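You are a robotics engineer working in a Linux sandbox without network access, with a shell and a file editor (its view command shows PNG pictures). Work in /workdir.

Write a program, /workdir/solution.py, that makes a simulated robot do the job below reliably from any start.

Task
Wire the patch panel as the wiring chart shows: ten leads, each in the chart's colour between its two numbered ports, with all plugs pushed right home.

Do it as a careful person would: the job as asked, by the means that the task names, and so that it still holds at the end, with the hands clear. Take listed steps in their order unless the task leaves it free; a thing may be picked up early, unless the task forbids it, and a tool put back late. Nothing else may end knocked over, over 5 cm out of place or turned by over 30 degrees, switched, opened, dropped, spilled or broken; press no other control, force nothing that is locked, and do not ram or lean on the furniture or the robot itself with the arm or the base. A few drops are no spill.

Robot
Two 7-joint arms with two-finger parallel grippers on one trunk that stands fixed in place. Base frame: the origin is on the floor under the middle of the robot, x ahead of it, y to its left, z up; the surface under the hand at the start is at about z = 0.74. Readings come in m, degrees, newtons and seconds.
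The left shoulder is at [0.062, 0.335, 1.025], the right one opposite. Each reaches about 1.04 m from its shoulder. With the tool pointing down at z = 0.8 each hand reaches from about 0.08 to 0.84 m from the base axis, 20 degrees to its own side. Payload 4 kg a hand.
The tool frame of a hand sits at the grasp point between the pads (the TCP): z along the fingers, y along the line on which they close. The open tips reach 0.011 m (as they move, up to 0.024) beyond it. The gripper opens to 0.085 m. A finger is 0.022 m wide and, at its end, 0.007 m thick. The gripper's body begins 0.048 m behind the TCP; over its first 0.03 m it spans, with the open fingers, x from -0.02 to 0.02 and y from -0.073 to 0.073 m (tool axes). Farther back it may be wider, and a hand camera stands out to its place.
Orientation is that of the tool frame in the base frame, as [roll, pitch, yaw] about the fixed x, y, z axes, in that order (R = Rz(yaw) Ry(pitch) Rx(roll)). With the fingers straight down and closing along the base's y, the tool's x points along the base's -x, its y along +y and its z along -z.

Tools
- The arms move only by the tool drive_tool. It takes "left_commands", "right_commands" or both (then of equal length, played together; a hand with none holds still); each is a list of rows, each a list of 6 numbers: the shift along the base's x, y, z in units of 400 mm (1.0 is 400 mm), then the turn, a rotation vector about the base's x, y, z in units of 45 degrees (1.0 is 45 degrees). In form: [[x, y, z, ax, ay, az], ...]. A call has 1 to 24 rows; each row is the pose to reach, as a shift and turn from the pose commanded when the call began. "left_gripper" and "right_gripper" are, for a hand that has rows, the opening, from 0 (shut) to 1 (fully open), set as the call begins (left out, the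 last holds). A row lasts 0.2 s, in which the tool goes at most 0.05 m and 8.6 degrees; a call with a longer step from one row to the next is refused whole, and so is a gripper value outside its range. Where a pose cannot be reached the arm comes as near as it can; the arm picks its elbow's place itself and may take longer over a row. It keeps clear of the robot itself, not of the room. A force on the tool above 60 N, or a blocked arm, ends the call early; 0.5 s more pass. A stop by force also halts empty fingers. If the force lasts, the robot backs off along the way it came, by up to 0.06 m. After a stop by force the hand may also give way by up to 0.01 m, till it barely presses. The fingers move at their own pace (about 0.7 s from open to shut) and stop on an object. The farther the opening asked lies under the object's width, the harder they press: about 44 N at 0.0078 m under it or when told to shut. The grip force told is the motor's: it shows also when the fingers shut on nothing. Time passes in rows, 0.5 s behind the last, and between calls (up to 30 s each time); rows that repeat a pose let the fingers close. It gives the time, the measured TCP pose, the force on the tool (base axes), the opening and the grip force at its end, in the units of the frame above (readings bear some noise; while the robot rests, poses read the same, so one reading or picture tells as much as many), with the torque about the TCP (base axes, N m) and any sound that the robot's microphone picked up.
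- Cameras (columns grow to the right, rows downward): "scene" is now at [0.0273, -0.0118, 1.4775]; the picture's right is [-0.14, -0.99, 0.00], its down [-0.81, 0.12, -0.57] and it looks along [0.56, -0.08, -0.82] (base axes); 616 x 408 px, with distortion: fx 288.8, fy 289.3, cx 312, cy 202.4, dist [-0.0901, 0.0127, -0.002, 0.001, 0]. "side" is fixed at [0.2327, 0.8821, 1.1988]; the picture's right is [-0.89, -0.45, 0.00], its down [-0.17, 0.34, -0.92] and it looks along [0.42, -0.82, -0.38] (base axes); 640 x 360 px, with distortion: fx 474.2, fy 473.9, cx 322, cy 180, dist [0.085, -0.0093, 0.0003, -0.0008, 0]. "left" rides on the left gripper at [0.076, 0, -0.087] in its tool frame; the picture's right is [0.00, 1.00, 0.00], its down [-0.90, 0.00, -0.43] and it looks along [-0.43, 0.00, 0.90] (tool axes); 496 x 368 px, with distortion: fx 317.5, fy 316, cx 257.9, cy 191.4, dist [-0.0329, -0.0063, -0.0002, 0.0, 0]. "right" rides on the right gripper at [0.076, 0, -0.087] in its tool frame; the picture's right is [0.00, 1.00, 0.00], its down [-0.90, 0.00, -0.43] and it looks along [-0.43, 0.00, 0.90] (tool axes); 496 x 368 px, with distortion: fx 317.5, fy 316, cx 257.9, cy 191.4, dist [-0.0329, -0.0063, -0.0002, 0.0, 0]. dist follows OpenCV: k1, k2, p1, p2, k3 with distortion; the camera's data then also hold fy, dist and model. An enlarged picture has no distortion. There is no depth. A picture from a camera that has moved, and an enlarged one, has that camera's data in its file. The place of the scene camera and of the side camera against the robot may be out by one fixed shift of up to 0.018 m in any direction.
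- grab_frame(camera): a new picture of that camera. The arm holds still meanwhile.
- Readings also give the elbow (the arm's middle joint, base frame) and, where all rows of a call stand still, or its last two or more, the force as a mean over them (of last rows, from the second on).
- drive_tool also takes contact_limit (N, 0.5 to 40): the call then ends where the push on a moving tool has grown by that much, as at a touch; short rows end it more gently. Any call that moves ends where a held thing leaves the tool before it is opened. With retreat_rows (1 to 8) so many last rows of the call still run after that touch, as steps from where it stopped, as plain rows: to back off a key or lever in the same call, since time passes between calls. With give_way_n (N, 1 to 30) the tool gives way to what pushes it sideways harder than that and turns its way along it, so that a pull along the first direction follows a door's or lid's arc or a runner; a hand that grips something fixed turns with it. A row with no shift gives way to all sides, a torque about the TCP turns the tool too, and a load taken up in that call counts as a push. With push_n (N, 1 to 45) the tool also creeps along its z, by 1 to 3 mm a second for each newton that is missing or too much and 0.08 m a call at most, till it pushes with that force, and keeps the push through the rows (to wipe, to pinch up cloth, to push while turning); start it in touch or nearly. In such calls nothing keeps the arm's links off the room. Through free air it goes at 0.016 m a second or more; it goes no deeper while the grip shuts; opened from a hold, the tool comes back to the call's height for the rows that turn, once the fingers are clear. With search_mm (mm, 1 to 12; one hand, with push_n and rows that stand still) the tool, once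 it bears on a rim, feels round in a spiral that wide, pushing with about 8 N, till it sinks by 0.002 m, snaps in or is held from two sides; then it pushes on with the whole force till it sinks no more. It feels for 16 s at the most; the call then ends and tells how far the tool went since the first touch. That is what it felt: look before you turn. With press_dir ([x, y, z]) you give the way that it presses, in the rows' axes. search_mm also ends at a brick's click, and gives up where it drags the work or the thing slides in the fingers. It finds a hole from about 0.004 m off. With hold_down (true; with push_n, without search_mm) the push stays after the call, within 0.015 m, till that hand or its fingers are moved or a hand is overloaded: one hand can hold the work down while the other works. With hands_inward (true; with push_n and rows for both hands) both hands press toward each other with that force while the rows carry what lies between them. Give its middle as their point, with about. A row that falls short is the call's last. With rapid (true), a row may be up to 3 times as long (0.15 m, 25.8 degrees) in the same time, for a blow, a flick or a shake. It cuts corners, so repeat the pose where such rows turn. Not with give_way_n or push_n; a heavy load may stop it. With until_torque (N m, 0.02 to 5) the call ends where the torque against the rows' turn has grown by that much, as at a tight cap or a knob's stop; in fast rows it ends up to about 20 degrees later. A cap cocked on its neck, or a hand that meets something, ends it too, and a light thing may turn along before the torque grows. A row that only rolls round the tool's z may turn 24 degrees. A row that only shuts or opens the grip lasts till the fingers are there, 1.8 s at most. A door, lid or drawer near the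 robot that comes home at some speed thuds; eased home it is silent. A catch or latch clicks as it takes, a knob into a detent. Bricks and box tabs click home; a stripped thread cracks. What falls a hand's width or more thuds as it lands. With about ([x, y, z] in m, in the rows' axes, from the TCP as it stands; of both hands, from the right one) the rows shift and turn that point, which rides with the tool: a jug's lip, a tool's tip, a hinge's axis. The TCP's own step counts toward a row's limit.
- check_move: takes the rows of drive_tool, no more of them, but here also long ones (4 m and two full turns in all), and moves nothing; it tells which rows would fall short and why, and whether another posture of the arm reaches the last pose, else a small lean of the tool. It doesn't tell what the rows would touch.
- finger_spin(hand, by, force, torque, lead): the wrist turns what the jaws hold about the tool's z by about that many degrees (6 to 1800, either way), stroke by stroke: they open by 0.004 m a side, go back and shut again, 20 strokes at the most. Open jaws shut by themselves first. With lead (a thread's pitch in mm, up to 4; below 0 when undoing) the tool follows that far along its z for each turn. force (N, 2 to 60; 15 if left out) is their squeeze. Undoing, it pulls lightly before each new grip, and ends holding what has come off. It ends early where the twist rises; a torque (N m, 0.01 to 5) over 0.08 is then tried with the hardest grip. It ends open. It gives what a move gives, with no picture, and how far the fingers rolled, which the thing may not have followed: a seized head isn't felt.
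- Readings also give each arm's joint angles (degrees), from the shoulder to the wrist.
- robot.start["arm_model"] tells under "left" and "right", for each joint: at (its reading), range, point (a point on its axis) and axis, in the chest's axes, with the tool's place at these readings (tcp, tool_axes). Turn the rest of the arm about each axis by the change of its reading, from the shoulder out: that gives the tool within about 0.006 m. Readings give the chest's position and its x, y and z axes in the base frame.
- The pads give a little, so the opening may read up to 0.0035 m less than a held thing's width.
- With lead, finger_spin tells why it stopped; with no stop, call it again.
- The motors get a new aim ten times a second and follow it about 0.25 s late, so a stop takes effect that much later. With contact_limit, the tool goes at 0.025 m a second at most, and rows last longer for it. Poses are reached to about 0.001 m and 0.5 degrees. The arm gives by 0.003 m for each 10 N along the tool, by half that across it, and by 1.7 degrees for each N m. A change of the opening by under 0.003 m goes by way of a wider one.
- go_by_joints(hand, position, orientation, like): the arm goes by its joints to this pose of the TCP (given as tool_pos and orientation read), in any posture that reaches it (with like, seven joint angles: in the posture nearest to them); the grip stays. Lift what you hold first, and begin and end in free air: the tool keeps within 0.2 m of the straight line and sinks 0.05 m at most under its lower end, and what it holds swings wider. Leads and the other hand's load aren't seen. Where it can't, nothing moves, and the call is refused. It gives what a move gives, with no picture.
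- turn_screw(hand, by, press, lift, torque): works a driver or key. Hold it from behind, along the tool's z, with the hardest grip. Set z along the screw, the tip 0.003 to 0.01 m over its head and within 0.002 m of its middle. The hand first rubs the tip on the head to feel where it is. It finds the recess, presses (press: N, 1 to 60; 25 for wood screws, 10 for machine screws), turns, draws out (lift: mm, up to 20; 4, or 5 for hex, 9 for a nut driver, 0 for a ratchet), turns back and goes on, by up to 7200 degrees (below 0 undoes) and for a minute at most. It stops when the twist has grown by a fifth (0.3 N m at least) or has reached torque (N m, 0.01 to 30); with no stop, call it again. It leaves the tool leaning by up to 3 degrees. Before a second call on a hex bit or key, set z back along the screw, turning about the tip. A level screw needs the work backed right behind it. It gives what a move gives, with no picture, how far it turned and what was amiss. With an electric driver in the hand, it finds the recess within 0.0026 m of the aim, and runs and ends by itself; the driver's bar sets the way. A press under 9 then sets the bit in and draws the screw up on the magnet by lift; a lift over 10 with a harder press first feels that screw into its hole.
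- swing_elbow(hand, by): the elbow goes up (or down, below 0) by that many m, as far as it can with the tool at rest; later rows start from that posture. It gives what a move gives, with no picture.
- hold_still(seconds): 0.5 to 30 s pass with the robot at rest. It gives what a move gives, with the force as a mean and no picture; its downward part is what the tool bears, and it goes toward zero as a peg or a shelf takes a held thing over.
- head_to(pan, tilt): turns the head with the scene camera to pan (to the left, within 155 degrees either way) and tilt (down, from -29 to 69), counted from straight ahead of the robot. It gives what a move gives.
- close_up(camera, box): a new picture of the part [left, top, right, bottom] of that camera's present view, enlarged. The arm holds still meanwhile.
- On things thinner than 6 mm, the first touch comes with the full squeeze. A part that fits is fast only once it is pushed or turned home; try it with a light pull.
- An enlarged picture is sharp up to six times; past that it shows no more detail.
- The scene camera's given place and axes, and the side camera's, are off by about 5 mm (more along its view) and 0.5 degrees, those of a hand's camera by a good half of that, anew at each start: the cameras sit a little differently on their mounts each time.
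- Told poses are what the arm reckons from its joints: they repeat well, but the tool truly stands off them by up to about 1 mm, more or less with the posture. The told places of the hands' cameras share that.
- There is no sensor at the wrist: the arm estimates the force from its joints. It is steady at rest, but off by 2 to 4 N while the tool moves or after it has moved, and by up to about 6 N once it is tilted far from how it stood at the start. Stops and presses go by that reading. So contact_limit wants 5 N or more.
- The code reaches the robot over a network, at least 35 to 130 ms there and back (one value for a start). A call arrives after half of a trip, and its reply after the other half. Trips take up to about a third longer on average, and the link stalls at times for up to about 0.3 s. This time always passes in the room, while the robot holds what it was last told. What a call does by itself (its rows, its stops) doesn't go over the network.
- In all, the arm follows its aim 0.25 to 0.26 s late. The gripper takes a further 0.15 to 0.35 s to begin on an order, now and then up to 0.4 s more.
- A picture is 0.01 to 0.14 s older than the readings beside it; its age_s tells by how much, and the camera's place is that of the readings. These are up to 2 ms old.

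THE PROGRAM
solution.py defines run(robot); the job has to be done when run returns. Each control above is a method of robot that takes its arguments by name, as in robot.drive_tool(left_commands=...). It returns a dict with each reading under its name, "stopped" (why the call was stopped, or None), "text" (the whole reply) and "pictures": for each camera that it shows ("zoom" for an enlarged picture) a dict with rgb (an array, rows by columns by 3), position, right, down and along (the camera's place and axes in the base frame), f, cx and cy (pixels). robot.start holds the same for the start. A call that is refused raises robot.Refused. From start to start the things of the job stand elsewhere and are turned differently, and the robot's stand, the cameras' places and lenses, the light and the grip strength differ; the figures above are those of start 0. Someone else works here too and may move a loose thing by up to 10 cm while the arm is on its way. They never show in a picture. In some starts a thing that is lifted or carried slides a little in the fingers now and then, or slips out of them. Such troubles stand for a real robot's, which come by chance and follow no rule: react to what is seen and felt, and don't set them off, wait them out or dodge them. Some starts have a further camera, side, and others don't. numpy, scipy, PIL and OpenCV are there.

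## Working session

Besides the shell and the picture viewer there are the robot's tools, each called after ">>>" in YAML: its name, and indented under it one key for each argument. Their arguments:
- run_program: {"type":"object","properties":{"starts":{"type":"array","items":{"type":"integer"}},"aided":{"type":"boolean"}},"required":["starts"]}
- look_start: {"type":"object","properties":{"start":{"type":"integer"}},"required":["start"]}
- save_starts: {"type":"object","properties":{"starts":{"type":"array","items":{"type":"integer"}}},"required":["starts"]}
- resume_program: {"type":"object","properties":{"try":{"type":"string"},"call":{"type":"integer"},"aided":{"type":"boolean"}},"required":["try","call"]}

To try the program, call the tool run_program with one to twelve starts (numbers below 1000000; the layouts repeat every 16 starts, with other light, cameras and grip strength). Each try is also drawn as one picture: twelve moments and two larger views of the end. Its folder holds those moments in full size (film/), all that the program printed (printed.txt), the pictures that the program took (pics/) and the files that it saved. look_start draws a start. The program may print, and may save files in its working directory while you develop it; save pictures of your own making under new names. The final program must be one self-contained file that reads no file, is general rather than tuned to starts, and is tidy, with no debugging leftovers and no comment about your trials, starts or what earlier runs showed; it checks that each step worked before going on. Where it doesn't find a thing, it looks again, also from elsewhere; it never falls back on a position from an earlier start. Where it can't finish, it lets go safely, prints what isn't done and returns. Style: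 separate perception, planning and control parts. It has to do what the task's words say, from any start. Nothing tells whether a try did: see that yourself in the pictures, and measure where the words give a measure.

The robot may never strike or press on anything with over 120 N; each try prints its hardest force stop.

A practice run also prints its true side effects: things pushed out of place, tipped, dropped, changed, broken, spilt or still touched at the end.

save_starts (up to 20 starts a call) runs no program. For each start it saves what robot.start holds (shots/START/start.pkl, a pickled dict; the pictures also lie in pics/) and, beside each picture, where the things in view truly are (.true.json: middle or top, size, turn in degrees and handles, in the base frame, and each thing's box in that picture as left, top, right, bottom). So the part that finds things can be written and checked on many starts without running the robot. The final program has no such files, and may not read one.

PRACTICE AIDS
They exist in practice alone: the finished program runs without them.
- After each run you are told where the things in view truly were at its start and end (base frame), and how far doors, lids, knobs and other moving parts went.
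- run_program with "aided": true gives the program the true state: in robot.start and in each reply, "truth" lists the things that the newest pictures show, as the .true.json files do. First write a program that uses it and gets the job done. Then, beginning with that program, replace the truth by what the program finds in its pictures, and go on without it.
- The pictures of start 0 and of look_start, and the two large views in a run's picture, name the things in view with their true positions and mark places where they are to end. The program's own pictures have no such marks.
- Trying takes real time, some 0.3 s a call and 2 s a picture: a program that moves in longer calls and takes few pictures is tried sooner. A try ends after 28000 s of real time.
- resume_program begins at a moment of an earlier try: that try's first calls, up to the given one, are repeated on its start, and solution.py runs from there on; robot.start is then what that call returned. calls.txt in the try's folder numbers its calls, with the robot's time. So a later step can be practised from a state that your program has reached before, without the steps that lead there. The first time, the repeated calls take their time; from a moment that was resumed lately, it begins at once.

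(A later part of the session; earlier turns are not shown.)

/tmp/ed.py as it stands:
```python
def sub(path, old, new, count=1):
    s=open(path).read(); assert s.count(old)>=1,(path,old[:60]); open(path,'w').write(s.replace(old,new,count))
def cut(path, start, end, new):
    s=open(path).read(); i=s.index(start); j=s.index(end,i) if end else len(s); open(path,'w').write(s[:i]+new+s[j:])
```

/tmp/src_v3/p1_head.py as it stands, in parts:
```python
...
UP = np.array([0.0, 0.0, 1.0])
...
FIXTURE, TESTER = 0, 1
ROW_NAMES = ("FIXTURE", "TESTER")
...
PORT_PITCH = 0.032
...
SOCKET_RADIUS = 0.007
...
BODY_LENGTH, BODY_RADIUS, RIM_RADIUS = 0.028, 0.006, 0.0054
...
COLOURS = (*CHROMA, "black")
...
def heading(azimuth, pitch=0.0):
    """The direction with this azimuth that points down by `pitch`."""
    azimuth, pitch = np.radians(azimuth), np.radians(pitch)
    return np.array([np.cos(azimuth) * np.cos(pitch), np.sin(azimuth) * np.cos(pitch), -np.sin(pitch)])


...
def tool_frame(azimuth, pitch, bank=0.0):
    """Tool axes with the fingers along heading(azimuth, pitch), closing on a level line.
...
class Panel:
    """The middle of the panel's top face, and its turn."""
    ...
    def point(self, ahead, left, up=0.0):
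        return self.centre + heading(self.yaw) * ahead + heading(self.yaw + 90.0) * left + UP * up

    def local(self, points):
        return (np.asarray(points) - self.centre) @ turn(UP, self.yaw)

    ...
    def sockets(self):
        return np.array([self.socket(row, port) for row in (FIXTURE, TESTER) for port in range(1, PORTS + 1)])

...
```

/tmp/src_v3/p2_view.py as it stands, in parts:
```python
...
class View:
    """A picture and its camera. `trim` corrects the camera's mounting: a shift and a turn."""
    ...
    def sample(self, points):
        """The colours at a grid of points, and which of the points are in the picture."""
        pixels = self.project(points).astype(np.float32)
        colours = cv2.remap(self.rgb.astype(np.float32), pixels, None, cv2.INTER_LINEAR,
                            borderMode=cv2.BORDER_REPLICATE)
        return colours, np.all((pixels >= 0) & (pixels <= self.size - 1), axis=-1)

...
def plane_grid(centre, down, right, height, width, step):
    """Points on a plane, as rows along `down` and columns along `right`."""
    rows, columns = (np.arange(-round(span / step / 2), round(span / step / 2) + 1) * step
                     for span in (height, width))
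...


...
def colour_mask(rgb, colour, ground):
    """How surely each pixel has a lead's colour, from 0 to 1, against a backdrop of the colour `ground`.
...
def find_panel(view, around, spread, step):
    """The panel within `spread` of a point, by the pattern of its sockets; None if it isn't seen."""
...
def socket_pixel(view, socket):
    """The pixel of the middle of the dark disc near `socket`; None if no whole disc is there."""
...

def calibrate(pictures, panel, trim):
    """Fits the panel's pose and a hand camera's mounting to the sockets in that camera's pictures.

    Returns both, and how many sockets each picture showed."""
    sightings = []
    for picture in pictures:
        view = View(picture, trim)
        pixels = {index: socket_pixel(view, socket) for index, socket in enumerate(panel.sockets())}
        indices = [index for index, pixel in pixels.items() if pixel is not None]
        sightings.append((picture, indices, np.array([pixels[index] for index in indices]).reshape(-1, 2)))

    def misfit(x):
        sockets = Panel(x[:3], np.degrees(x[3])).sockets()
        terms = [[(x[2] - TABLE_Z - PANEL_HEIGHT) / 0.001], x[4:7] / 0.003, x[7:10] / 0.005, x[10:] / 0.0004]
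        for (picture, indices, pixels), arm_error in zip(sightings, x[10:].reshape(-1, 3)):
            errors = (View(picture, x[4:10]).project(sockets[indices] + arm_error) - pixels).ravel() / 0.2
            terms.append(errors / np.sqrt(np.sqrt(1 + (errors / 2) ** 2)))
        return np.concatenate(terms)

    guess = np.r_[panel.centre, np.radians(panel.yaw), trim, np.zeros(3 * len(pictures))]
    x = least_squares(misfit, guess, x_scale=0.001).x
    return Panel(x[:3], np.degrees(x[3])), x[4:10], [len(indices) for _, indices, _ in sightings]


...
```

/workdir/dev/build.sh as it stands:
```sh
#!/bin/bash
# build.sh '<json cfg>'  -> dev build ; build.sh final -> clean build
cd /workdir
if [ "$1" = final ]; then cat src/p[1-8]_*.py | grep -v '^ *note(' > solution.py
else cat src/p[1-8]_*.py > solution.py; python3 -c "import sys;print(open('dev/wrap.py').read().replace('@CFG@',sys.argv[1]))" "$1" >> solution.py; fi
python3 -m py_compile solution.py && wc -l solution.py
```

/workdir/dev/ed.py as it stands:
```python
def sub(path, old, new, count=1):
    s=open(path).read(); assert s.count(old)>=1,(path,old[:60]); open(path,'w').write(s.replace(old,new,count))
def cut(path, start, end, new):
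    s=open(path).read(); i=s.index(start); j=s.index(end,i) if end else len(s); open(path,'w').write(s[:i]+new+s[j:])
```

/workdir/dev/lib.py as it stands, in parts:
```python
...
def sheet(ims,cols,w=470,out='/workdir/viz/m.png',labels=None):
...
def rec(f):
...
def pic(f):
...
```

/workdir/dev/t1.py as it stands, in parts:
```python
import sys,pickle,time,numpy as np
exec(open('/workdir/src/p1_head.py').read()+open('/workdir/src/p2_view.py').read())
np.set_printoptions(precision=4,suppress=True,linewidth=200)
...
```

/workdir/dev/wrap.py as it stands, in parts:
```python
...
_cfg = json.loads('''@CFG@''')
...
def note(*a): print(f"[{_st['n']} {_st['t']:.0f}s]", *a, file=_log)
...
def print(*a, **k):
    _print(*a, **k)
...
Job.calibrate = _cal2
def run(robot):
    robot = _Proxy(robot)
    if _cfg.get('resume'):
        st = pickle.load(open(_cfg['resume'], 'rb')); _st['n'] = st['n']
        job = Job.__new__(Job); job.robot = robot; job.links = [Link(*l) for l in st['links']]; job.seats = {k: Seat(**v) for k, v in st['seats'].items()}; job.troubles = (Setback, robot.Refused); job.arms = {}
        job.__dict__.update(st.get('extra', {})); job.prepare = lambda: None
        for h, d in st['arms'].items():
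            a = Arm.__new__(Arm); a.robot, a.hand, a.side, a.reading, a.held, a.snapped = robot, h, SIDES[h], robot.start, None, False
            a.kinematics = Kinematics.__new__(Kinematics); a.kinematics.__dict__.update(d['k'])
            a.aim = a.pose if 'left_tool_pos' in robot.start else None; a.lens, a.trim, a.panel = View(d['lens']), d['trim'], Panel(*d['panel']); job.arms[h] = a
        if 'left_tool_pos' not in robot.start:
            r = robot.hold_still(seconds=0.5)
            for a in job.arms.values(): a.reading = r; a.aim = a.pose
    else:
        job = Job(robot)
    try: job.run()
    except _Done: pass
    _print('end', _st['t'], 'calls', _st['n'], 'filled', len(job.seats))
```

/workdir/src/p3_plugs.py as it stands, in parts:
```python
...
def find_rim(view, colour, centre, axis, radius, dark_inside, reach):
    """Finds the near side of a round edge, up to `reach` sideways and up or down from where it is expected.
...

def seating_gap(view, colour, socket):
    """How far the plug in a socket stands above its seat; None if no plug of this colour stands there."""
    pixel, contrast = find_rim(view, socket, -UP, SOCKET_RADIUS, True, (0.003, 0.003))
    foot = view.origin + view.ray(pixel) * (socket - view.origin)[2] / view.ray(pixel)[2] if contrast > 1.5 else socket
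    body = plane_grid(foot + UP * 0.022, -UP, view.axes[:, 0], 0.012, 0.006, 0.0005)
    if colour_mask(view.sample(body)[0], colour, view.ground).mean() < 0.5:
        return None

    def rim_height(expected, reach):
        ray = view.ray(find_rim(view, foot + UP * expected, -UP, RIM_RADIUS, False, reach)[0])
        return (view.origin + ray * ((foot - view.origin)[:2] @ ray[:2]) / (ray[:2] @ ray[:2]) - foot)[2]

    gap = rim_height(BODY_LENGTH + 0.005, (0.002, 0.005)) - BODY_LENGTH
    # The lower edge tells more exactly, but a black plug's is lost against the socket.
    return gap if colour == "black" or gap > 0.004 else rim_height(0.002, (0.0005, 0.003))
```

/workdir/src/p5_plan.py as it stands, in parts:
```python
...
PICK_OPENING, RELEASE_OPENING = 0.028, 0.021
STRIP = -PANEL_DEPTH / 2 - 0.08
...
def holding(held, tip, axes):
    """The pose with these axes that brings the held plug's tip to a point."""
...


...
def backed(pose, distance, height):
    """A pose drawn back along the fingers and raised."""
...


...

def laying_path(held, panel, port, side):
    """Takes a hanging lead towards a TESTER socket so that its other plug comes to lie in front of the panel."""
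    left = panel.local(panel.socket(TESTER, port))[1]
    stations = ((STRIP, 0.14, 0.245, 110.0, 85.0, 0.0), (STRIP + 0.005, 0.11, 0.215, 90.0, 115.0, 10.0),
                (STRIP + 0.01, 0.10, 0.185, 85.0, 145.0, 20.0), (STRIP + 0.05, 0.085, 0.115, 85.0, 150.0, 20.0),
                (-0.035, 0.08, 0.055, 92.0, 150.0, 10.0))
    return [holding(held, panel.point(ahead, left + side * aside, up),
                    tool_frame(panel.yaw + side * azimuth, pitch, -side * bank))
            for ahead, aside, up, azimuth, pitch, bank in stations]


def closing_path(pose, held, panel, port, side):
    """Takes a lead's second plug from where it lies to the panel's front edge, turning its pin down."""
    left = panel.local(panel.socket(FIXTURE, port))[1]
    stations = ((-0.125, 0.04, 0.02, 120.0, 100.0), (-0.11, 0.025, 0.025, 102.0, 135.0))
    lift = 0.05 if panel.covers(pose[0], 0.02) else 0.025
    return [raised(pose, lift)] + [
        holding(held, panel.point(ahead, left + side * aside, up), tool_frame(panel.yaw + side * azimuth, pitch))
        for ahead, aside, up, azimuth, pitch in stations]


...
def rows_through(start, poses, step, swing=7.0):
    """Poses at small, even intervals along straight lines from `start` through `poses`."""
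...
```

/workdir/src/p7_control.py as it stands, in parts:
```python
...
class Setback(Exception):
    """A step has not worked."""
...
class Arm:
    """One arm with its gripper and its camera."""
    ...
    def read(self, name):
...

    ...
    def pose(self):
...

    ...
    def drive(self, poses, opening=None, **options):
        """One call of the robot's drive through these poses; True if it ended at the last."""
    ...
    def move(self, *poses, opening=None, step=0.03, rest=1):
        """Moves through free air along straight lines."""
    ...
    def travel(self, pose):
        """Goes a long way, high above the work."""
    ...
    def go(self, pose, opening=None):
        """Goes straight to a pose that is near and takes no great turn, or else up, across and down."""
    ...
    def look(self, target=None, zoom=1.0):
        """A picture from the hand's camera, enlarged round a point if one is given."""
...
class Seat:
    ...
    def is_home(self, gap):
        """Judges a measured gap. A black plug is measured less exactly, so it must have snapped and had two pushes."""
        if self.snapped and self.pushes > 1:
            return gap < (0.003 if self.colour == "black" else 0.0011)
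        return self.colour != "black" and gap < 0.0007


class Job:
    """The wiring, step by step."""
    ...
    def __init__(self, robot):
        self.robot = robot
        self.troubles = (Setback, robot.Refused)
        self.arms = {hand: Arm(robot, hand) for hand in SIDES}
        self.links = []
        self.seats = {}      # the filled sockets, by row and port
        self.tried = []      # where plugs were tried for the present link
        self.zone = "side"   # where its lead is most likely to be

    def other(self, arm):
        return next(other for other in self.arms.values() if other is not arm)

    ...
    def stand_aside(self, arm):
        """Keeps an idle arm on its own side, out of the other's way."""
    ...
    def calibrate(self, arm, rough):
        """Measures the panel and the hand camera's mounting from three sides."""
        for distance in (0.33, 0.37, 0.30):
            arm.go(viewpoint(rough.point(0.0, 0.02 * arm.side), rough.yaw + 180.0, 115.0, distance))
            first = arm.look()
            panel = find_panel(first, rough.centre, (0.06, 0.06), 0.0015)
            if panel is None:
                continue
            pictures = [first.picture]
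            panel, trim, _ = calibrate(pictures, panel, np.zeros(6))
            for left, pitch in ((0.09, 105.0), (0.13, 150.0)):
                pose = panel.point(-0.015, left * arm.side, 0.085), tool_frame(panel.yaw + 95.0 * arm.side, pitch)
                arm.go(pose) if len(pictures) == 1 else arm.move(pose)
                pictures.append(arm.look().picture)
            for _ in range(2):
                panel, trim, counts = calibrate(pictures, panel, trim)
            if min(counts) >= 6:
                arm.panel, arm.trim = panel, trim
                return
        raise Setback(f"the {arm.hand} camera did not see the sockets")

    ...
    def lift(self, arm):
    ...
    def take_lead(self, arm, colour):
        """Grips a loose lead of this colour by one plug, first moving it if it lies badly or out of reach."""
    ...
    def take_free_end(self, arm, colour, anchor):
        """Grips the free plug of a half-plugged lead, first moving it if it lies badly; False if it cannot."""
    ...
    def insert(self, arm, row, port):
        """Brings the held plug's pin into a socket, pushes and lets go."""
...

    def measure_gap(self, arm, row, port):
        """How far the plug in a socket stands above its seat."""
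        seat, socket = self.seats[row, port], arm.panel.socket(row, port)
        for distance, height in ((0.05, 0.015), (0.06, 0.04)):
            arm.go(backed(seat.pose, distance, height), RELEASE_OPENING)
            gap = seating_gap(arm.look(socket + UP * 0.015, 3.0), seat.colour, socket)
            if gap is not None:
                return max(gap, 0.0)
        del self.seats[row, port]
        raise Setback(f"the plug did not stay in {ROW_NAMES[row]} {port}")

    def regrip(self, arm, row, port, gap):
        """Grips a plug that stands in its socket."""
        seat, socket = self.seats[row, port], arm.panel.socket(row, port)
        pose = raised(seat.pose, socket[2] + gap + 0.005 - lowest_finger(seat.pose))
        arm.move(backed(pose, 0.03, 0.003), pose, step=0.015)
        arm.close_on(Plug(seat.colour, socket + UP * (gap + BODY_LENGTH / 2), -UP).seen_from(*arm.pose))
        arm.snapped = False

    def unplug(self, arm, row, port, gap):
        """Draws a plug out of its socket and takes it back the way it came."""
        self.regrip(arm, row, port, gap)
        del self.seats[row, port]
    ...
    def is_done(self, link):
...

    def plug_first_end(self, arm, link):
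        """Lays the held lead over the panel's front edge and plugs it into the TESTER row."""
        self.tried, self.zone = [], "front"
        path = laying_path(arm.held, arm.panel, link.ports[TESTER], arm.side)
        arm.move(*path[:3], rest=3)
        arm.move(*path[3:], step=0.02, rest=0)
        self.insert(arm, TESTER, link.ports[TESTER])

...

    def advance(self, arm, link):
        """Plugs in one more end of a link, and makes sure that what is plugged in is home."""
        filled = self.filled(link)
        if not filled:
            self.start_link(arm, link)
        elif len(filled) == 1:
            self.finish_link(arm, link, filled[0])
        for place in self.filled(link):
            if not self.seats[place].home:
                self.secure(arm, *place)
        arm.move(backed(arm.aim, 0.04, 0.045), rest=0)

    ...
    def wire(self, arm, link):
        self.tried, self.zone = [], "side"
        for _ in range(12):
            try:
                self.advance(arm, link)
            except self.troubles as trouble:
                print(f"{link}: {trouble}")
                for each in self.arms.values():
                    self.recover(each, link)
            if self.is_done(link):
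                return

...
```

```bash
cd /workdir; awk '/WIRE left yellow/{f=1} f' runs/019_start126/log.txt | grep -v ' \. ' | head -60 | cut -c1-170; cat > /tmp/v.py <<'EOF'
exec(open('/workdir/dev/lib.py').read())
ims=[];lab=[]
for f in ['016_start101/0185','016_start101/0192','016_start101/0157','019_start118/1198','019_start118/1291','019_start126/0190']:
    try: a,o,_=rec('/workdir/runs/'+f+'_seating_gap.pkl')
    except Exception as e: print(e); continue
    ims.append(a[0].rgb[...,::-1]); lab.append(f+' '+str(o and round(o*1000,1)))
sheet(ims,3,labels=lab)
EOF
python3 /tmp/v.py
```

```text
[918 1586s] === WIRE left yellow lead, TESTER 3 to FIXTURE 4 checkpoint 918
[921 1592s] plugs yellow []
[924 1597s] plugs yellow []
[928 1603s] plugs yellow [([0.55, -0.092], 160, 1.23), ([0.58, -0.098], 0, 0.69)]
[931 1607s] plugs yellow [([0.55, -0.093], 160, 1.25)]
[933 1608s] plugs yellow [([0.548, -0.093], 160, 1.25)]
[933 1608s] measure_lying_plug yellow [ 0.5502 -0.0936  0.7481] az 161 pitch 9 low -0.4 score 0.87  cpu 0.9
[933 1608s] obstructed False
[950 1646s] plugs yellow [([0.379, 0.138], -170, 1.22)]
[953 1650s] plugs yellow [([0.378, 0.137], -170, 1.23)]
[955 1652s] plugs yellow [([0.378, 0.137], -170, 1.23)]
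[955 1652s] measure_lying_plug yellow [0.3798 0.1369 0.7451] az -166 pitch -0 low -0.5 score 0.88  cpu 0.6
[955 1652s] obstructed False
[971 1686s] plugs yellow [([0.369, 0.186], 10, 1.24), ([0.422, 0.328], 140, 1.23)]
[973 1688s] plugs yellow [([0.421, 0.329], 140, 1.24)]
[975 1690s] plugs yellow [([0.42, 0.329], 140, 1.24)]
[975 1690s] measure_lying_plug yellow [0.4221 0.3277 0.7456] az 137 pitch -0 low -0.1 score 0.88  cpu 0.7
[975 1690s] obstructed False
[986 1703s] plugs yellow [([0.416, 0.349], 140, 1.25), ([0.369, 0.19], 0, 1.23)]
[989 1709s] plugs yellow [([0.415, 0.349], 140, 1.25)]
[991 1710s] plugs yellow [([0.415, 0.349], 140, 1.25)]
[991 1710s] measure_lying_plug yellow [0.4149 0.3486 0.7451] az 141 pitch -0 low -0.6 score 0.89  cpu 0.9
[991 1710s] obstructed False
[1001 1730s] measure_held_plug yellow score 2.90 dtip ax 0.5 n 0.5 y -0.5 rot 2.4  cpu 0.1
[1003 1734s] entered 1 3 [-0.3  1.1 -4.7]
[1008 1739s] seating_gap yellow -0.1  cpu 0.0
[1012 1746s] plugs yellow [([0.479, 0.348], -110, 1.06)]
[1016 1754s] plugs yellow [([0.478, 0.348], -120, 1.05)]
[1018 1755s] plugs yellow [([0.478, 0.348], -110, 1.13)]
[1018 1755s] measure_lying_plug yellow [0.4791 0.3483 0.7501] az -116 pitch 18 low 0.4 score 0.85  cpu 1.3
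[1018 1755s] obstructed True
[1018 1755s] PRINT yellow lead, TESTER 3 to FIXTURE 4: the free plug cannot be taken where it lies, so the lead is laid anew
[1022 1763s] seating_gap yellow -0.0  cpu 0.0
[1032 1784s] measure_held_plug yellow score 2.96 dtip ax 0.5 n -0.6 y 0.0 rot 0.7  cpu 0.1
[1034 1788s] entered 1 3 [-0.6  0.5 -4.9]
[1039 1794s] seating_gap yellow 0.2  cpu 0.0
[1043 1803s] plugs yellow [([0.479, 0.351], -110, 1.06)]
[1047 1811s] plugs yellow [([0.478, 0.351], -120, 1.05)]
[1049 1812s] plugs yellow [([0.478, 0.351], -110, 1.13)]
[1049 1812s] measure_lying_plug yellow [0.4791 0.3513 0.7496] az -117 pitch 18 low -0.1 score 0.87  cpu 1.0
[1049 1812s] obstructed True
[1049 1812s] PRINT yellow lead, TESTER 3 to FIXTURE 4: the free plug cannot be taken where it lies, so the lead is laid anew
[1053 1820s] seating_gap yellow 0.1  cpu 0.0
[1063 1842s] measure_held_plug yellow score 2.97 dtip ax 0.5 n -0.8 y 0.4 rot 0.2  cpu 0.1
[1065 1846s] entered 1 3 [-0.4  0.3 -4.9]
[1070 1851s] seating_gap yellow -0.0  cpu 0.0
[1074 1860s] plugs yellow [([0.478, 0.35], -110, 1.06)]
[1078 1868s] plugs yellow [([0.478, 0.351], -120, 1.05)]
[1080 1870s] plugs yellow [([0.478, 0.351], -110, 1.13)]
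[1080 1870s] measure_lying_plug yellow [0.4789 0.3509 0.7498] az -117 pitch 18 low 0.0 score 0.86  cpu 0.9
[1080 1870s] obstructed True
[1080 1870s] PRINT yellow lead, TESTER 3 to FIXTURE 4: the free plug cannot be taken where it lies, so the lead is laid anew
[1084 1877s] seating_gap yellow -0.0  cpu 0.0
[1094 1899s] measure_held_plug yellow score 2.98 dtip ax 0.5 n -0.5 y 0.6 rot 0.7  cpu 0.0
[1097 1914s] entered 1 3 [ -0.1  -0.3 -14.4]
[1102 1919s] seating_gap yellow 0.1  cpu 0.0
[1106 1928s] plugs yellow [([0.478, 0.348], -110, 1.06)]
[1110 1936s] plugs yellow [([0.478, 0.348], -120, 1.06)]
[1112 1938s] plugs yellow [([0.478, 0.349], -110, 1.13)]
[1112 1938s] measure_lying_plug yellow [0.4787 0.3483 0.7503] az -117 pitch 18 low 0.6 score 0.85  cpu 1.0
```

View /workdir/viz/m.png

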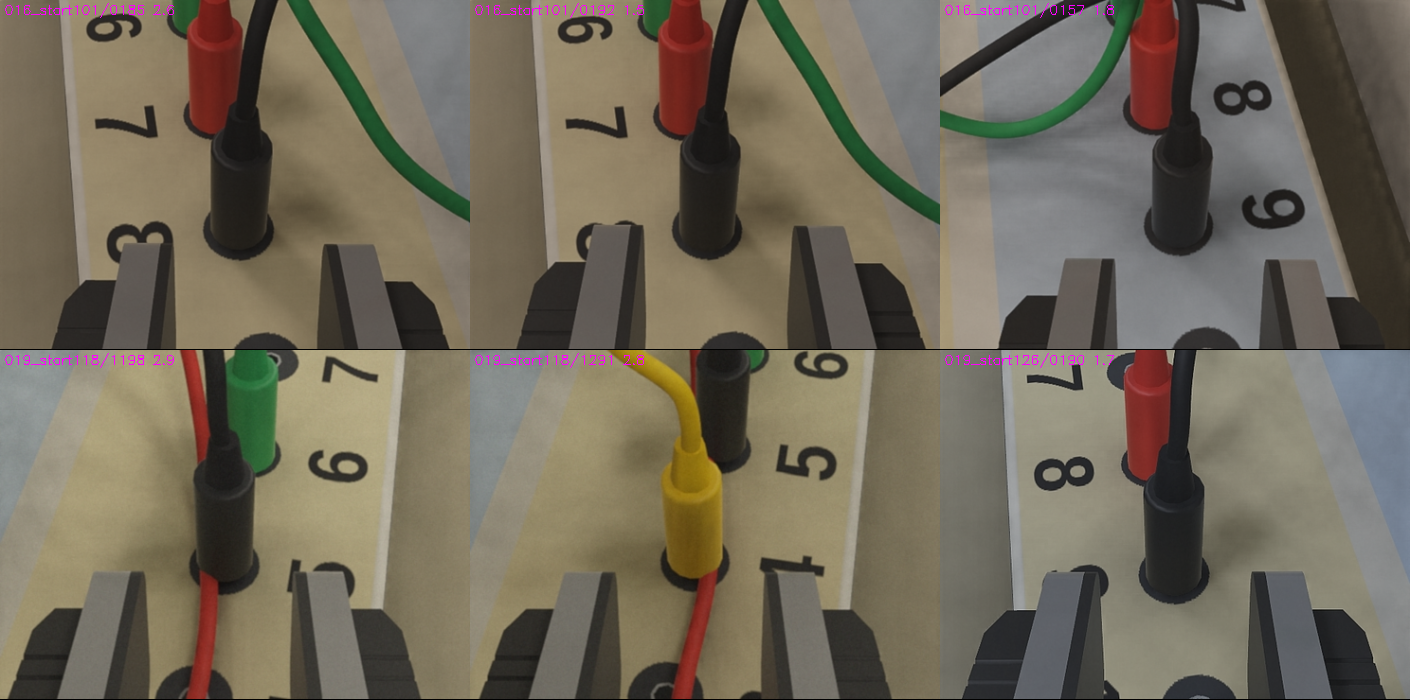

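```bash
cd /workdir; cat > /tmp/e.py <<'EOF'
exec(open('dev/ed.py').read())
P='src/p3_plugs.py'; C='src/p7_control.py'; V='src/p2_view.py'; Q='src/p5_plan.py'
cut(P,'def seating_gap(',None,'''def seating_gap(view, colour, socket):
    """How far the plug in a socket stands above its seat.

    Infinite if the socket is seen to be empty, and None if cables hide it."""
    pixel, contrast = find_rim(view, colour, socket, -UP, SOCKET_RADIUS, True, (0.003, 0.003))
    foot = view.origin + view.ray(pixel) * (socket - view.origin)[2] / view.ray(pixel)[2] if contrast > 1.2 else socket
    body = view.sample(plane_grid(foot + UP * 0.015, -UP, view.axes[:, 0], 0.01, 0.01, 0.0005))[0]
    shares = {each: colour_mask(body, each, view.ground).mean() for each in COLOURS}
    if shares[colour] < 0.3:
        return np.inf if sum(shares.values()) < 0.5 else None

    def gap_at(edge, reach, clear):
        pixel, contrast = find_rim(view, colour, foot + UP * (edge + 0.005), -UP, RIM_RADIUS, False, (reach, 0.006))
        ray = view.ray(pixel)
        height = (view.origin + ray * ((foot - view.origin)[:2] @ ray[:2]) / (ray[:2] @ ray[:2]) - foot)[2]
        return max(height - edge, 0.0) if contrast > clear else None

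    # The lower edge tells more exactly than the rear rim, but a black plug's is lost against the socket.
    return gap_at(BODY_LENGTH, 0.002, 0.4) if colour == "black" else gap_at(0.0, 0.0005, 1.0)


''')
sub(V,'''def calibrate(pictures''','''def count_off_ports(view, panel):
    """The panel, shifted along its rows to where every port has a socket; None if there is no such place."""
    for ports in (0, -1, 1, -2, 2):
        shifted = Panel(panel.point(0.0, ports * PORT_PITCH), panel.yaw)
        if sum(socket_pixel(view, socket) is None for socket in shifted.sockets()) < 2:
            return shifted
    return None


def calibrate(pictures''')
sub(C,'''            panel = find_panel(first, rough.centre, (0.06, 0.06), 0.0015)
''','''            panel = find_panel(first, rough.centre, (0.06, 0.08), 0.0015)
            panel = panel and count_off_ports(first, panel)
''')
cut(C,'    def measure_gap(','    def regrip(','''    def measure_gap(self, arm, row, port):
        """How far the plug in a socket stands above its seat.

        A doubtful reading is checked from another place. If cables hide the plug from all of them,
        its snap has to tell."""
        seat, socket = self.seats[row, port], arm.panel.socket(row, port)
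        gaps = []
        for distance, height, nearer in ((0.05, 0.015, 0.0), (0.06, 0.02, 0.025), (0.06, 0.04, 0.0)):
            position, axes = backed(seat.pose, distance, height)
            arm.go((position - heading(arm.panel.yaw) * nearer, axes), RELEASE_OPENING)
            gap = seating_gap(arm.look(socket + UP * 0.015, 3.0), seat.colour, socket)
            if gap is not None:
                gaps.append(gap)
                if gap < 0.0015 or len(gaps) > 1:
                    break
        gap = min(gaps, default=0.0 if seat.snapped else 0.004)
        if np.isinf(gap):
            del self.seats[row, port]
            raise Setback(f"the plug did not stay in {ROW_NAMES[row]} {port}")
        return gap

''')
sub(C,'return gap < (0.003 if self.colour == "black" else 0.0011)','return gap < (0.002 if self.colour == "black" else 0.0012)')
cut(Q,'def laying_path(','def closing_path(','''def laying_path(held, panel, port, side, attempt):
    """Takes a hanging lead towards a TESTER socket so that its other plug comes to lie in front of the panel.

    Each further attempt sets that plug down from another side, since it may topple either way."""
    left = panel.local(panel.socket(TESTER, port))[1]
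    start = (0.04, -0.1, 0.1, -0.04)[attempt % 4]
    stations = ((STRIP, 0.10 + start, 0.245, 110.0, 85.0, 0.0), (STRIP + 0.005, 0.10 + start / 4, 0.215, 90.0, 115.0, 10.0),
                (STRIP + 0.01, 0.10, 0.185, 85.0, 145.0, 20.0), (STRIP + 0.05, 0.085, 0.115, 85.0, 150.0, 20.0),
                (-0.035, 0.08, 0.055, 92.0, 150.0, 10.0))
    return [holding(held, panel.point(ahead, left + side * aside, up),
                    tool_frame(panel.yaw + side * azimuth, pitch, -side * bank))
            for ahead, aside, up, azimuth, pitch, bank in stations]


''')
cut(C,'    def plug_first_end(','    def advance(','''    def laying_path(self, arm, link):
        return laying_path(arm.held, arm.panel, link.ports[TESTER], arm.side, self.layings)

    def plug_first_end(self, arm, link):
        """Lays the held lead over the panel's front edge and plugs it into the TESTER row."""
        path = self.laying_path(arm, link)
        self.tried, self.zone, self.layings = [], "front", self.layings + 1
        arm.move(*path[:3], rest=3)
        arm.move(*path[3:], step=0.02, rest=0)
        self.insert(arm, TESTER, link.ports[TESTER])

    def start_link(self, arm, link):
        self.take_lead(arm, link.colour)
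        self.stand_aside(self.other(arm))
        self.lift(arm)
        arm.travel(self.laying_path(arm, link)[0])
        self.plug_first_end(arm, link)

    def finish_link(self, arm, link, first):
        """Plugs in a lead's free end. If that lies where it cannot be taken, the lead is laid anew."""
        self.stand_aside(self.other(arm))
        if self.take_free_end(arm, link.colour, arm.panel.socket(*first)):
            row, port = next(place for place in link.places if place != first)
            self.seats[first].home = False
            arm.move(*closing_path(arm.aim, arm.held, arm.panel, port, arm.side), step=0.02, rest=0)
            self.insert(arm, row, port)
        else:
            print(f"{link}: the free plug cannot be taken where it lies, so the lead is laid anew")
            self.unplug(arm, *first, self.measure_gap(arm, *first))
            arm.move(*self.laying_path(arm, link)[::-1], step=0.02, rest=4)
            self.plug_first_end(arm, link)

''')
sub(C,'''        self.zone = "side"   # where its lead is most likely to be
''','''        self.zone = "side"   # where its lead is most likely to be
        self.layings = 0     # how often its lead has been laid over the panel's edge
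''')
sub(C,'''        self.tried, self.zone = [], "side"
''','''        self.tried, self.zone, self.layings = [], "side", 0
''')
EOF
python3 /tmp/e.py; cat > /tmp/g.py <<'EOF'
exec(open('/workdir/dev/lib.py').read())
from multiprocessing import Pool
def one(f):
    a,o,tr=rec(f); return f,a[1],o,seating_gap(*a)
fs=sorted(glob.glob('/workdir/runs/01[69]_start*/*_seating_gap.pkl'))
with Pool(2) as p: R=p.map(one,fs)
for f,c,o,n in R:
    if o is None or n is None or abs(max(o,0)-n)>0.0004: print(f[14:-16],c,o and round(o*1000,1),n and round(n*1000,1))
d='/workdir/runs/019_start126/'
sc=View(pic(d+'pics/008_scene.png')); r=find_panel(sc,(0.56,0.05),(0.22,0.35),0.002); print(r)
v=View(pic(d+'pics/028_right.png'))
for sp in (0.06,0.08):
    p=find_panel(v,r.centre,(0.06,sp),0.0015); print(p,count_off_ports(v,p))
EOF
python3 /tmp/g.py; python3 dev/land.py runs/019_start1{13,14,15,17,19,21,22,23,25,27} | cut -c1-220;  for d in runs/019_start1{13,14,15,17,19,21,22,23,25,27}; do echo $d $(grep -c "obstructed True" $d/log.txt) $(grep -c search_mm $d/log.txt) $(grep -c measure_lying $d/log.txt) $(grep measure_lying $d/log.txt | sed 's/.*score \([0-9.]*\).*/\1/' | sort | head -2) $(grep measure_held $d/log.txt | sed 's/.*score \([0-9.]*\).*/\1/' | sort | head -2) $(grep -c REFUSED $d/log.txt); done
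```

```text
016_start101/0124 red 5.4 4.3
016_start111/0122 red 5.3 4.6
019_start117/0127 red 4.5 3.9
019_start118/0130 red 12.8 0.0
019_start118/0137 red None 0.7
019_start118/0139 red None 0.4
019_start126/0346 yellow None inf
019_start126/0348 yellow None inf
019_start126/0375 yellow None inf
019_start126/0377 yellow None inf
019_start126/0406 yellow None inf
019_start126/0408 yellow None inf
019_start126/0435 yellow None inf
019_start126/0437 yellow None inf
019_start126/0464 yellow None inf
019_start126/0466 yellow None inf
019_start126/0493 yellow None inf
019_start126/0495 yellow None inf
019_start126/0613 yellow None inf
019_start126/0615 yellow None inf
019_start126/0661 yellow None 13.0
019_start126/0663 yellow None 13.8
019_start126/0722 yellow None inf
019_start126/0724 yellow None inf
019_start126/0832 yellow None inf
019_start126/0834 yellow None inf
Panel(centre=array([0.582, 0.19 , 0.785]), yaw=np.float64(0.0))
Panel(centre=array([0.579, 0.148, 0.785]), yaw=np.float64(0.0)) Panel(centre=array([0.579, 0.18 , 0.785]), yaw=np.float64(0.0))
Panel(centre=array([0.579, 0.148, 0.785]), yaw=np.float64(0.0)) Panel(centre=array([0.579, 0.18 , 0.785]), yaw=np.float64(0.0))
T1  13 ahead -0.148 out 0.032 h 0.013 az  159 pitch  27 sc 0.89 tip -0.171
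T1  14 ahead -0.143 out 0.031 h 0.014 az  154 pitch  30 sc 0.88 tip -0.165
T1  15 ahead -0.150 out 0.019 h 0.014 az  163 pitch  28 sc 0.88 tip -0.174
T1  17 ahead -0.143 out 0.032 h 0.014 az  155 pitch  30 sc 0.87 tip -0.165
T1  19 ahead -0.148 out 0.034 h 0.014 az  158 pitch  28 sc 0.88 tip -0.171
T1  21 ahead -0.148 out 0.034 h 0.014 az  159 pitch  29 sc 0.88 tip -0.171
T1  22 ahead -0.144 out 0.033 h 0.014 az  156 pitch  29 sc 0.89 tip -0.166
T1  23 ahead -0.144 out 0.033 h 0.014 az  155 pitch  30 sc 0.89 tip -0.166
T1  25 ahead -0.143 out 0.032 h 0.013 az  155 pitch  28 sc 0.89 tip -0.166
T1  27 ahead -0.145 out 0.033 h 0.015 az  157 pitch  30 sc 0.88 tip -0.167
T2  13 ahead -0.140 out 0.036 h 0.014 az  154 pitch  32 sc 0.82 tip -0.161
T2  14 ahead -0.138 out 0.034 h 0.015 az  152 pitch  32 sc 0.86 tip -0.159
T2  15 ahead -0.153 out 0.021 h 0.013 az  162 pitch  28 sc 0.86 tip -0.176
T2  17 ahead -0.138 out 0.032 h 0.014 az  150 pitch  32 sc 0.84 tip -0.159
T2  19 ahead -0.140 out 0.035 h 0.014 az  153 pitch  32 sc 0.85 tip -0.161
T2  21 ahead -0.142 out 0.034 h 0.015 az  153 pitch  31 sc 0.85 tip -0.163
T2  22 ahead -0.141 out 0.034 h 0.015 az  152 pitch  32 sc 0.82 tip -0.162
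T2  23 ahead -0.140 out 0.033 h 0.015 az  153 pitch  32 sc 0.85 tip -0.161
T2  25 ahead -0.141 out 0.034 h 0.013 az  152 pitch  30 sc 0.87 tip -0.162
T2  27 ahead -0.143 out 0.033 h 0.015 az  154 pitch  32 sc 0.85 tip -0.164
T3  13 ahead -0.126 out 0.015 h 0.020 az  137 pitch  44 sc 0.88 tip -0.141
T3  14 ahead -0.131 out 0.031 h 0.020 az  144 pitch  46 sc 0.88 tip -0.147
T3  15 ahead -0.131 out 0.035 h 0.019 az  148 pitch  42 sc 0.89 tip -0.149
T3  17 ahead -0.132 out 0.034 h 0.018 az  149 pitch  42 sc 0.87 tip -0.150
T3  19 ahead -0.134 out 0.028 h 0.018 az  162 pitch  39 sc 0.88 tip -0.154
T3  21 ahead -0.130 out 0.032 h 0.020 az  155 pitch  43 sc 0.88 tip -0.148
T3  22 ahead -0.129 out 0.032 h 0.019 az  150 pitch  44 sc 0.89 tip -0.146
T3  23 ahead -0.129 out 0.029 h 0.019 az  168 pitch  39 sc 0.87 tip -0.150
T3  25 ahead -0.137 out 0.032 h 0.019 az  131 pitch  44 sc 0.88 tip -0.150
T3  27 ahead -0.132 out 0.029 h 0.020 az  133 pitch  44 sc 0.88 tip -0.146
T5  13 ahead -0.139 out 0.034 h 0.015 az  152 pitch  32 sc 0.83 tip -0.160
T5  14 ahead -0.148 out 0.031 h 0.014 az  157 pitch  29 sc 0.86 tip -0.170
T5  15 ahead -0.141 out 0.036 h 0.014 az  152 pitch  30 sc 0.86 tip -0.163
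T5  17 ahead -0.140 out 0.034 h 0.014 az  151 pitch  32 sc 0.80 tip -0.161
T5  19 ahead -0.140 out 0.035 h 0.014 az  151 pitch  32 sc 0.85 tip -0.161
T5  21 ahead -0.143 out 0.034 h 0.015 az  154 pitch  31 sc 0.84 tip -0.165
T5  22 ahead -0.141 out 0.035 h 0.014 az  153 pitch  31 sc 0.84 tip -0.163
T5  23 ahead -0.142 out 0.035 h 0.015 az  154 pitch  31 sc 0.85 tip -0.163
T5  25 ahead -0.141 out 0.033 h 0.013 az  150 pitch  30 sc 0.86 tip -0.162
T5  27 ahead -0.148 out 0.030 h 0.014 az  160 pitch  29 sc 0.84 tip -0.171
T7  13 ahead -0.143 out 0.031 h 0.014 az  157 pitch  30 sc 0.87 tip -0.165
T7  14 ahead -0.140 out 0.032 h 0.014 az  156 pitch  30 sc 0.88 tip -0.162
T7  15 ahead -0.140 out 0.037 h 0.014 az  153 pitch  30 sc 0.88 tip -0.162
T7  17 ahead -0.141 out 0.030 h 0.014 az  155 pitch  31 sc 0.87 tip -0.163
T7  19 ahead -0.142 out 0.033 h 0.014 az  156 pitch  30 sc 0.87 tip -0.164
T7  21 ahead -0.145 out 0.036 h 0.014 az  154 pitch  30 sc 0.88 tip -0.166
T7  22 ahead -0.142 out 0.031 h 0.014 az  157 pitch  30 sc 0.86 tip -0.165
T7  23 ahead -0.146 out 0.033 h 0.014 az  156 pitch  29 sc 0.87 tip -0.168
T7  25 ahead -0.143 out 0.030 h 0.013 az  156 pitch  29 sc 0.87 tip -0.165
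T7  27 ahead -0.148 out 0.038 h 0.014 az  156 pitch  28 sc 0.88 tip -0.171
T8  13 ahead -0.142 out 0.046 h 0.010 az  178 pitch  20 sc 0.88 tip -0.169
T8  14 ahead -0.141 out 0.035 h 0.014 az  153 pitch  30 sc 0.88 tip -0.163
T8  15 ahead -0.156 out 0.044 h 0.010 az  172 pitch  20 sc 0.88 tip -0.182
T8  17 ahead -0.145 out 0.046 h 0.011 az  178 pitch  22 sc 0.86 tip -0.171
T8  19 ahead -0.148 out 0.045 h 0.010 az -176 pitch  21 sc 0.87 tip -0.174
T8  21 ahead -0.156 out 0.044 h 0.012 az  176 pitch  23 sc 0.86 tip -0.182
T8  22 ahead -0.158 out 0.046 h 0.010 az  171 pitch  22 sc 0.86 tip -0.184
T8  23 ahead -0.155 out 0.044 h 0.011 az  177 pitch  21 sc 0.87 tip -0.181
T8  25 ahead -0.141 out 0.045 h 0.010 az  174 pitch  20 sc 0.88 tip -0.167
T8  27 ahead -0.155 out 0.045 h 0.010 az  174 pitch  20 sc 0.88 tip -0.181
T9  13 ahead -0.139 out 0.034 h 0.014 az  156 pitch  32 sc 0.84 tip -0.161
T9  14 ahead -0.143 out 0.034 h 0.014 az  158 pitch  31 sc 0.82 tip -0.166
T9  15 ahead -0.139 out 0.034 h 0.014 az  155 pitch  30 sc 0.84 tip -0.161
T9  17 ahead -0.144 out 0.034 h 0.015 az  151 pitch  32 sc 0.83 tip -0.164
T9  19 ahead -0.154 out 0.035 h 0.014 az  152 pitch  30 sc 0.84 tip -0.175
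T9  21 ahead -0.142 out 0.031 h 0.016 az  152 pitch  33 sc 0.82 tip -0.163
T9  22 ahead -0.139 out 0.035 h 0.014 az  155 pitch  31 sc 0.82 tip -0.161
T9  23 ahead -0.142 out 0.033 h 0.014 az  153 pitch  30 sc 0.84 tip -0.164
T9  25 ahead -0.155 out 0.033 h 0.014 az  152 pitch  30 sc 0.85 tip -0.176
T9  27 ahead -0.141 out 0.035 h 0.014 az  152 pitch  30 sc 0.85 tip -0.163
T10 13 ahead -0.133 out 0.030 h 0.018 az  168 pitch  42 sc 0.82 tip -0.154
T10 14 ahead -0.139 out 0.027 h 0.019 az  133 pitch  44 sc 0.81 tip -0.153
T10 15 ahead -0.131 out 0.026 h 0.019 az  157 pitch  44 sc 0.82 tip -0.150
T10 17 ahead -0.134 out 0.030 h 0.020 az  146 pitch  44 sc 0.84 tip -0.150
T10 19 ahead -0.138 out 0.032 h 0.019 az  122 pitch  43 sc 0.84 tip -0.149
T10 21 ahead -0.132 out 0.032 h 0.020 az  142 pitch  46 sc 0.83 tip -0.148
T10 22 ahead -0.134 out 0.020 h 0.017 az  108 pitch  37 sc 0.82 tip -0.141
T10 23 ahead -0.132 out 0.027 h 0.021 az  154 pitch  45 sc 0.83 tip -0.149
T10 25 ahead -0.131 out 0.028 h 0.020 az  148 pitch  46 sc 0.84 tip -0.147
T10 27 ahead -0.134 out 0.032 h 0.020 az  139 pitch  45 sc 0.80 tip -0.149
T11 13 ahead -0.138 out 0.034 h 0.015 az  156 pitch  32 sc 0.87 tip -0.160
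T11 14 ahead -0.138 out 0.034 h 0.014 az  154 pitch  32 sc 0.87 tip -0.160
T11 15 ahead -0.139 out 0.034 h 0.015 az  155 pitch  31 sc 0.87 tip -0.161
T11 17 ahead -0.141 out 0.033 h 0.013 az  156 pitch  30 sc 0.88 tip -0.163
T11 19 ahead -0.143 out 0.033 h 0.014 az  156 pitch  30 sc 0.88 tip -0.165
T11 21 ahead -0.140 out 0.035 h 0.015 az  154 pitch  31 sc 0.87 tip -0.162
T11 22 ahead -0.142 out 0.034 h 0.014 az  157 pitch  30 sc 0.87 tip -0.164
T11 23 ahead -0.143 out 0.034 h 0.015 az  155 pitch  31 sc 0.87 tip -0.165
T11 25 ahead -0.142 out 0.033 h 0.014 az  155 pitch  30 sc 0.88 tip -0.164
T11 27 ahead -0.155 out 0.032 h 0.010 az  145 pitch  16 sc 0.86 tip -0.178
T12 13 ahead -0.139 out 0.033 h 0.014 az  152 pitch  30 sc 0.89 tip -0.161
T12 14 ahead -0.140 out 0.032 h 0.015 az  153 pitch  30 sc 0.87 tip -0.162
T12 15 ahead -0.139 out 0.032 h 0.014 az  153 pitch  30 sc 0.88 tip -0.161
T12 17 ahead -0.140 out 0.032 h 0.014 az  153 pitch  30 sc 0.88 tip -0.161
T12 19 ahead -0.139 out 0.031 h 0.014 az  152 pitch  30 sc 0.88 tip -0.161
T12 21 ahead -0.142 out 0.033 h 0.013 az  154 pitch  28 sc 0.88 tip -0.165
T12 22 ahead -0.142 out 0.033 h 0.014 az  155 pitch  30 sc 0.88 tip -0.164
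T12 23 ahead -0.146 out 0.039 h 0.015 az  158 pitch  28 sc 0.88 tip -0.169
T12 25 ahead -0.144 out 0.031 h 0.013 az  155 pitch  27 sc 0.88 tip -0.167
T12 27 ahead -0.141 out 0.031 h 0.014 az  153 pitch  30 sc 0.88 tip -0.163
runs/019_start113 0 0 22 0.81 0.82 1.98 2.06 0
runs/019_start114 0 0 22 0.80 0.81 2.12 2.24 0
runs/019_start115 0 1 22 0.82 0.83 2.08 2.16 0
runs/019_start117 0 1 22 0.80 0.82 2.13 2.27 0
runs/019_start119 0 0 22 0.79 0.79 2.26 2.27 0
runs/019_start121 0 1 22 0.82 0.82 2.08 2.11 0
runs/019_start122 0 0 22 0.79 0.81 2.01 2.27 0
runs/019_start123 0 1 22 0.81 0.83 1.83 1.83 0
runs/019_start125 0 0 22 0.83 0.84 2.09 2.36 0
runs/019_start127 0 2 22 0.80 0.82 1.75 2.10 0
```

```bash
cd /workdir; python3 - <<'EOF'
exec(open('dev/ed.py').read())
sub('dev/wrap.py','def run(robot):\n','''_fault = dict(kind=None, count=0, rng=None)
_move = Arm.move
def _move2(s, *poses, **k):
    if _fault['kind'] == 'drop' and s.held is not None:
        _fault['count'] -= 1
        if _fault['count'] < 0:
            _fault['kind'] = None
            rows = rows_through(s.aim, list(poses), k.get('step', 0.03)); cut = _fault['rng'].integers(1, len(rows) + 1)
            _move(s, *rows[:cut], rest=0)
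            import traceback
            note('FAULT drop in', [f.name for f in traceback.extract_stack()][-4:-1], 'at', s.pose[0])
            s.drive([s.aim] * 3, 0.03); s.drive([s.aim], 0.0)
            s.robot.grab_frame(camera='scene')
            raise Setback('the arm was stopped (injected drop)')
    return _move(s, *poses, **k)
Arm.move = _move2
_tfe = Job.take_free_end
def _tfe2(s, *a):
    if _fault['kind'] == 'anew':
        _fault['count'] -= 1
        if _fault['count'] < 0: _fault['kind'] = None
        note('FAULT anew'); return False
    return _tfe(s, *a)
Job.take_free_end = _tfe2
_wire3 = Job.wire
def _wire4(s, arm, link):
    r = _fault['rng']; _fault['kind'] = None
    if not s.is_done(link) and r.random() < _cfg.get('faults', 0):
        _fault['kind'] = r.choice(_cfg.get('kinds', ['drop', 'drop', 'drop', 'anew']))
        _fault['count'] = r.integers(0, 8) if _fault['kind'] == 'drop' else r.integers(0, 3)
    _wire3(s, arm, link)
Job.wire = _wire4
def run(robot):
    _fault['rng'] = np.random.default_rng(int(sum(p['rgb'].sum() for p in (robot.start.get('pictures') or {}).values())) + _cfg.get('seed', 0))
''')
EOF
dev/build.sh '{"faults":0.4,"scene":1}'
```

```text
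1731 solution.py
```

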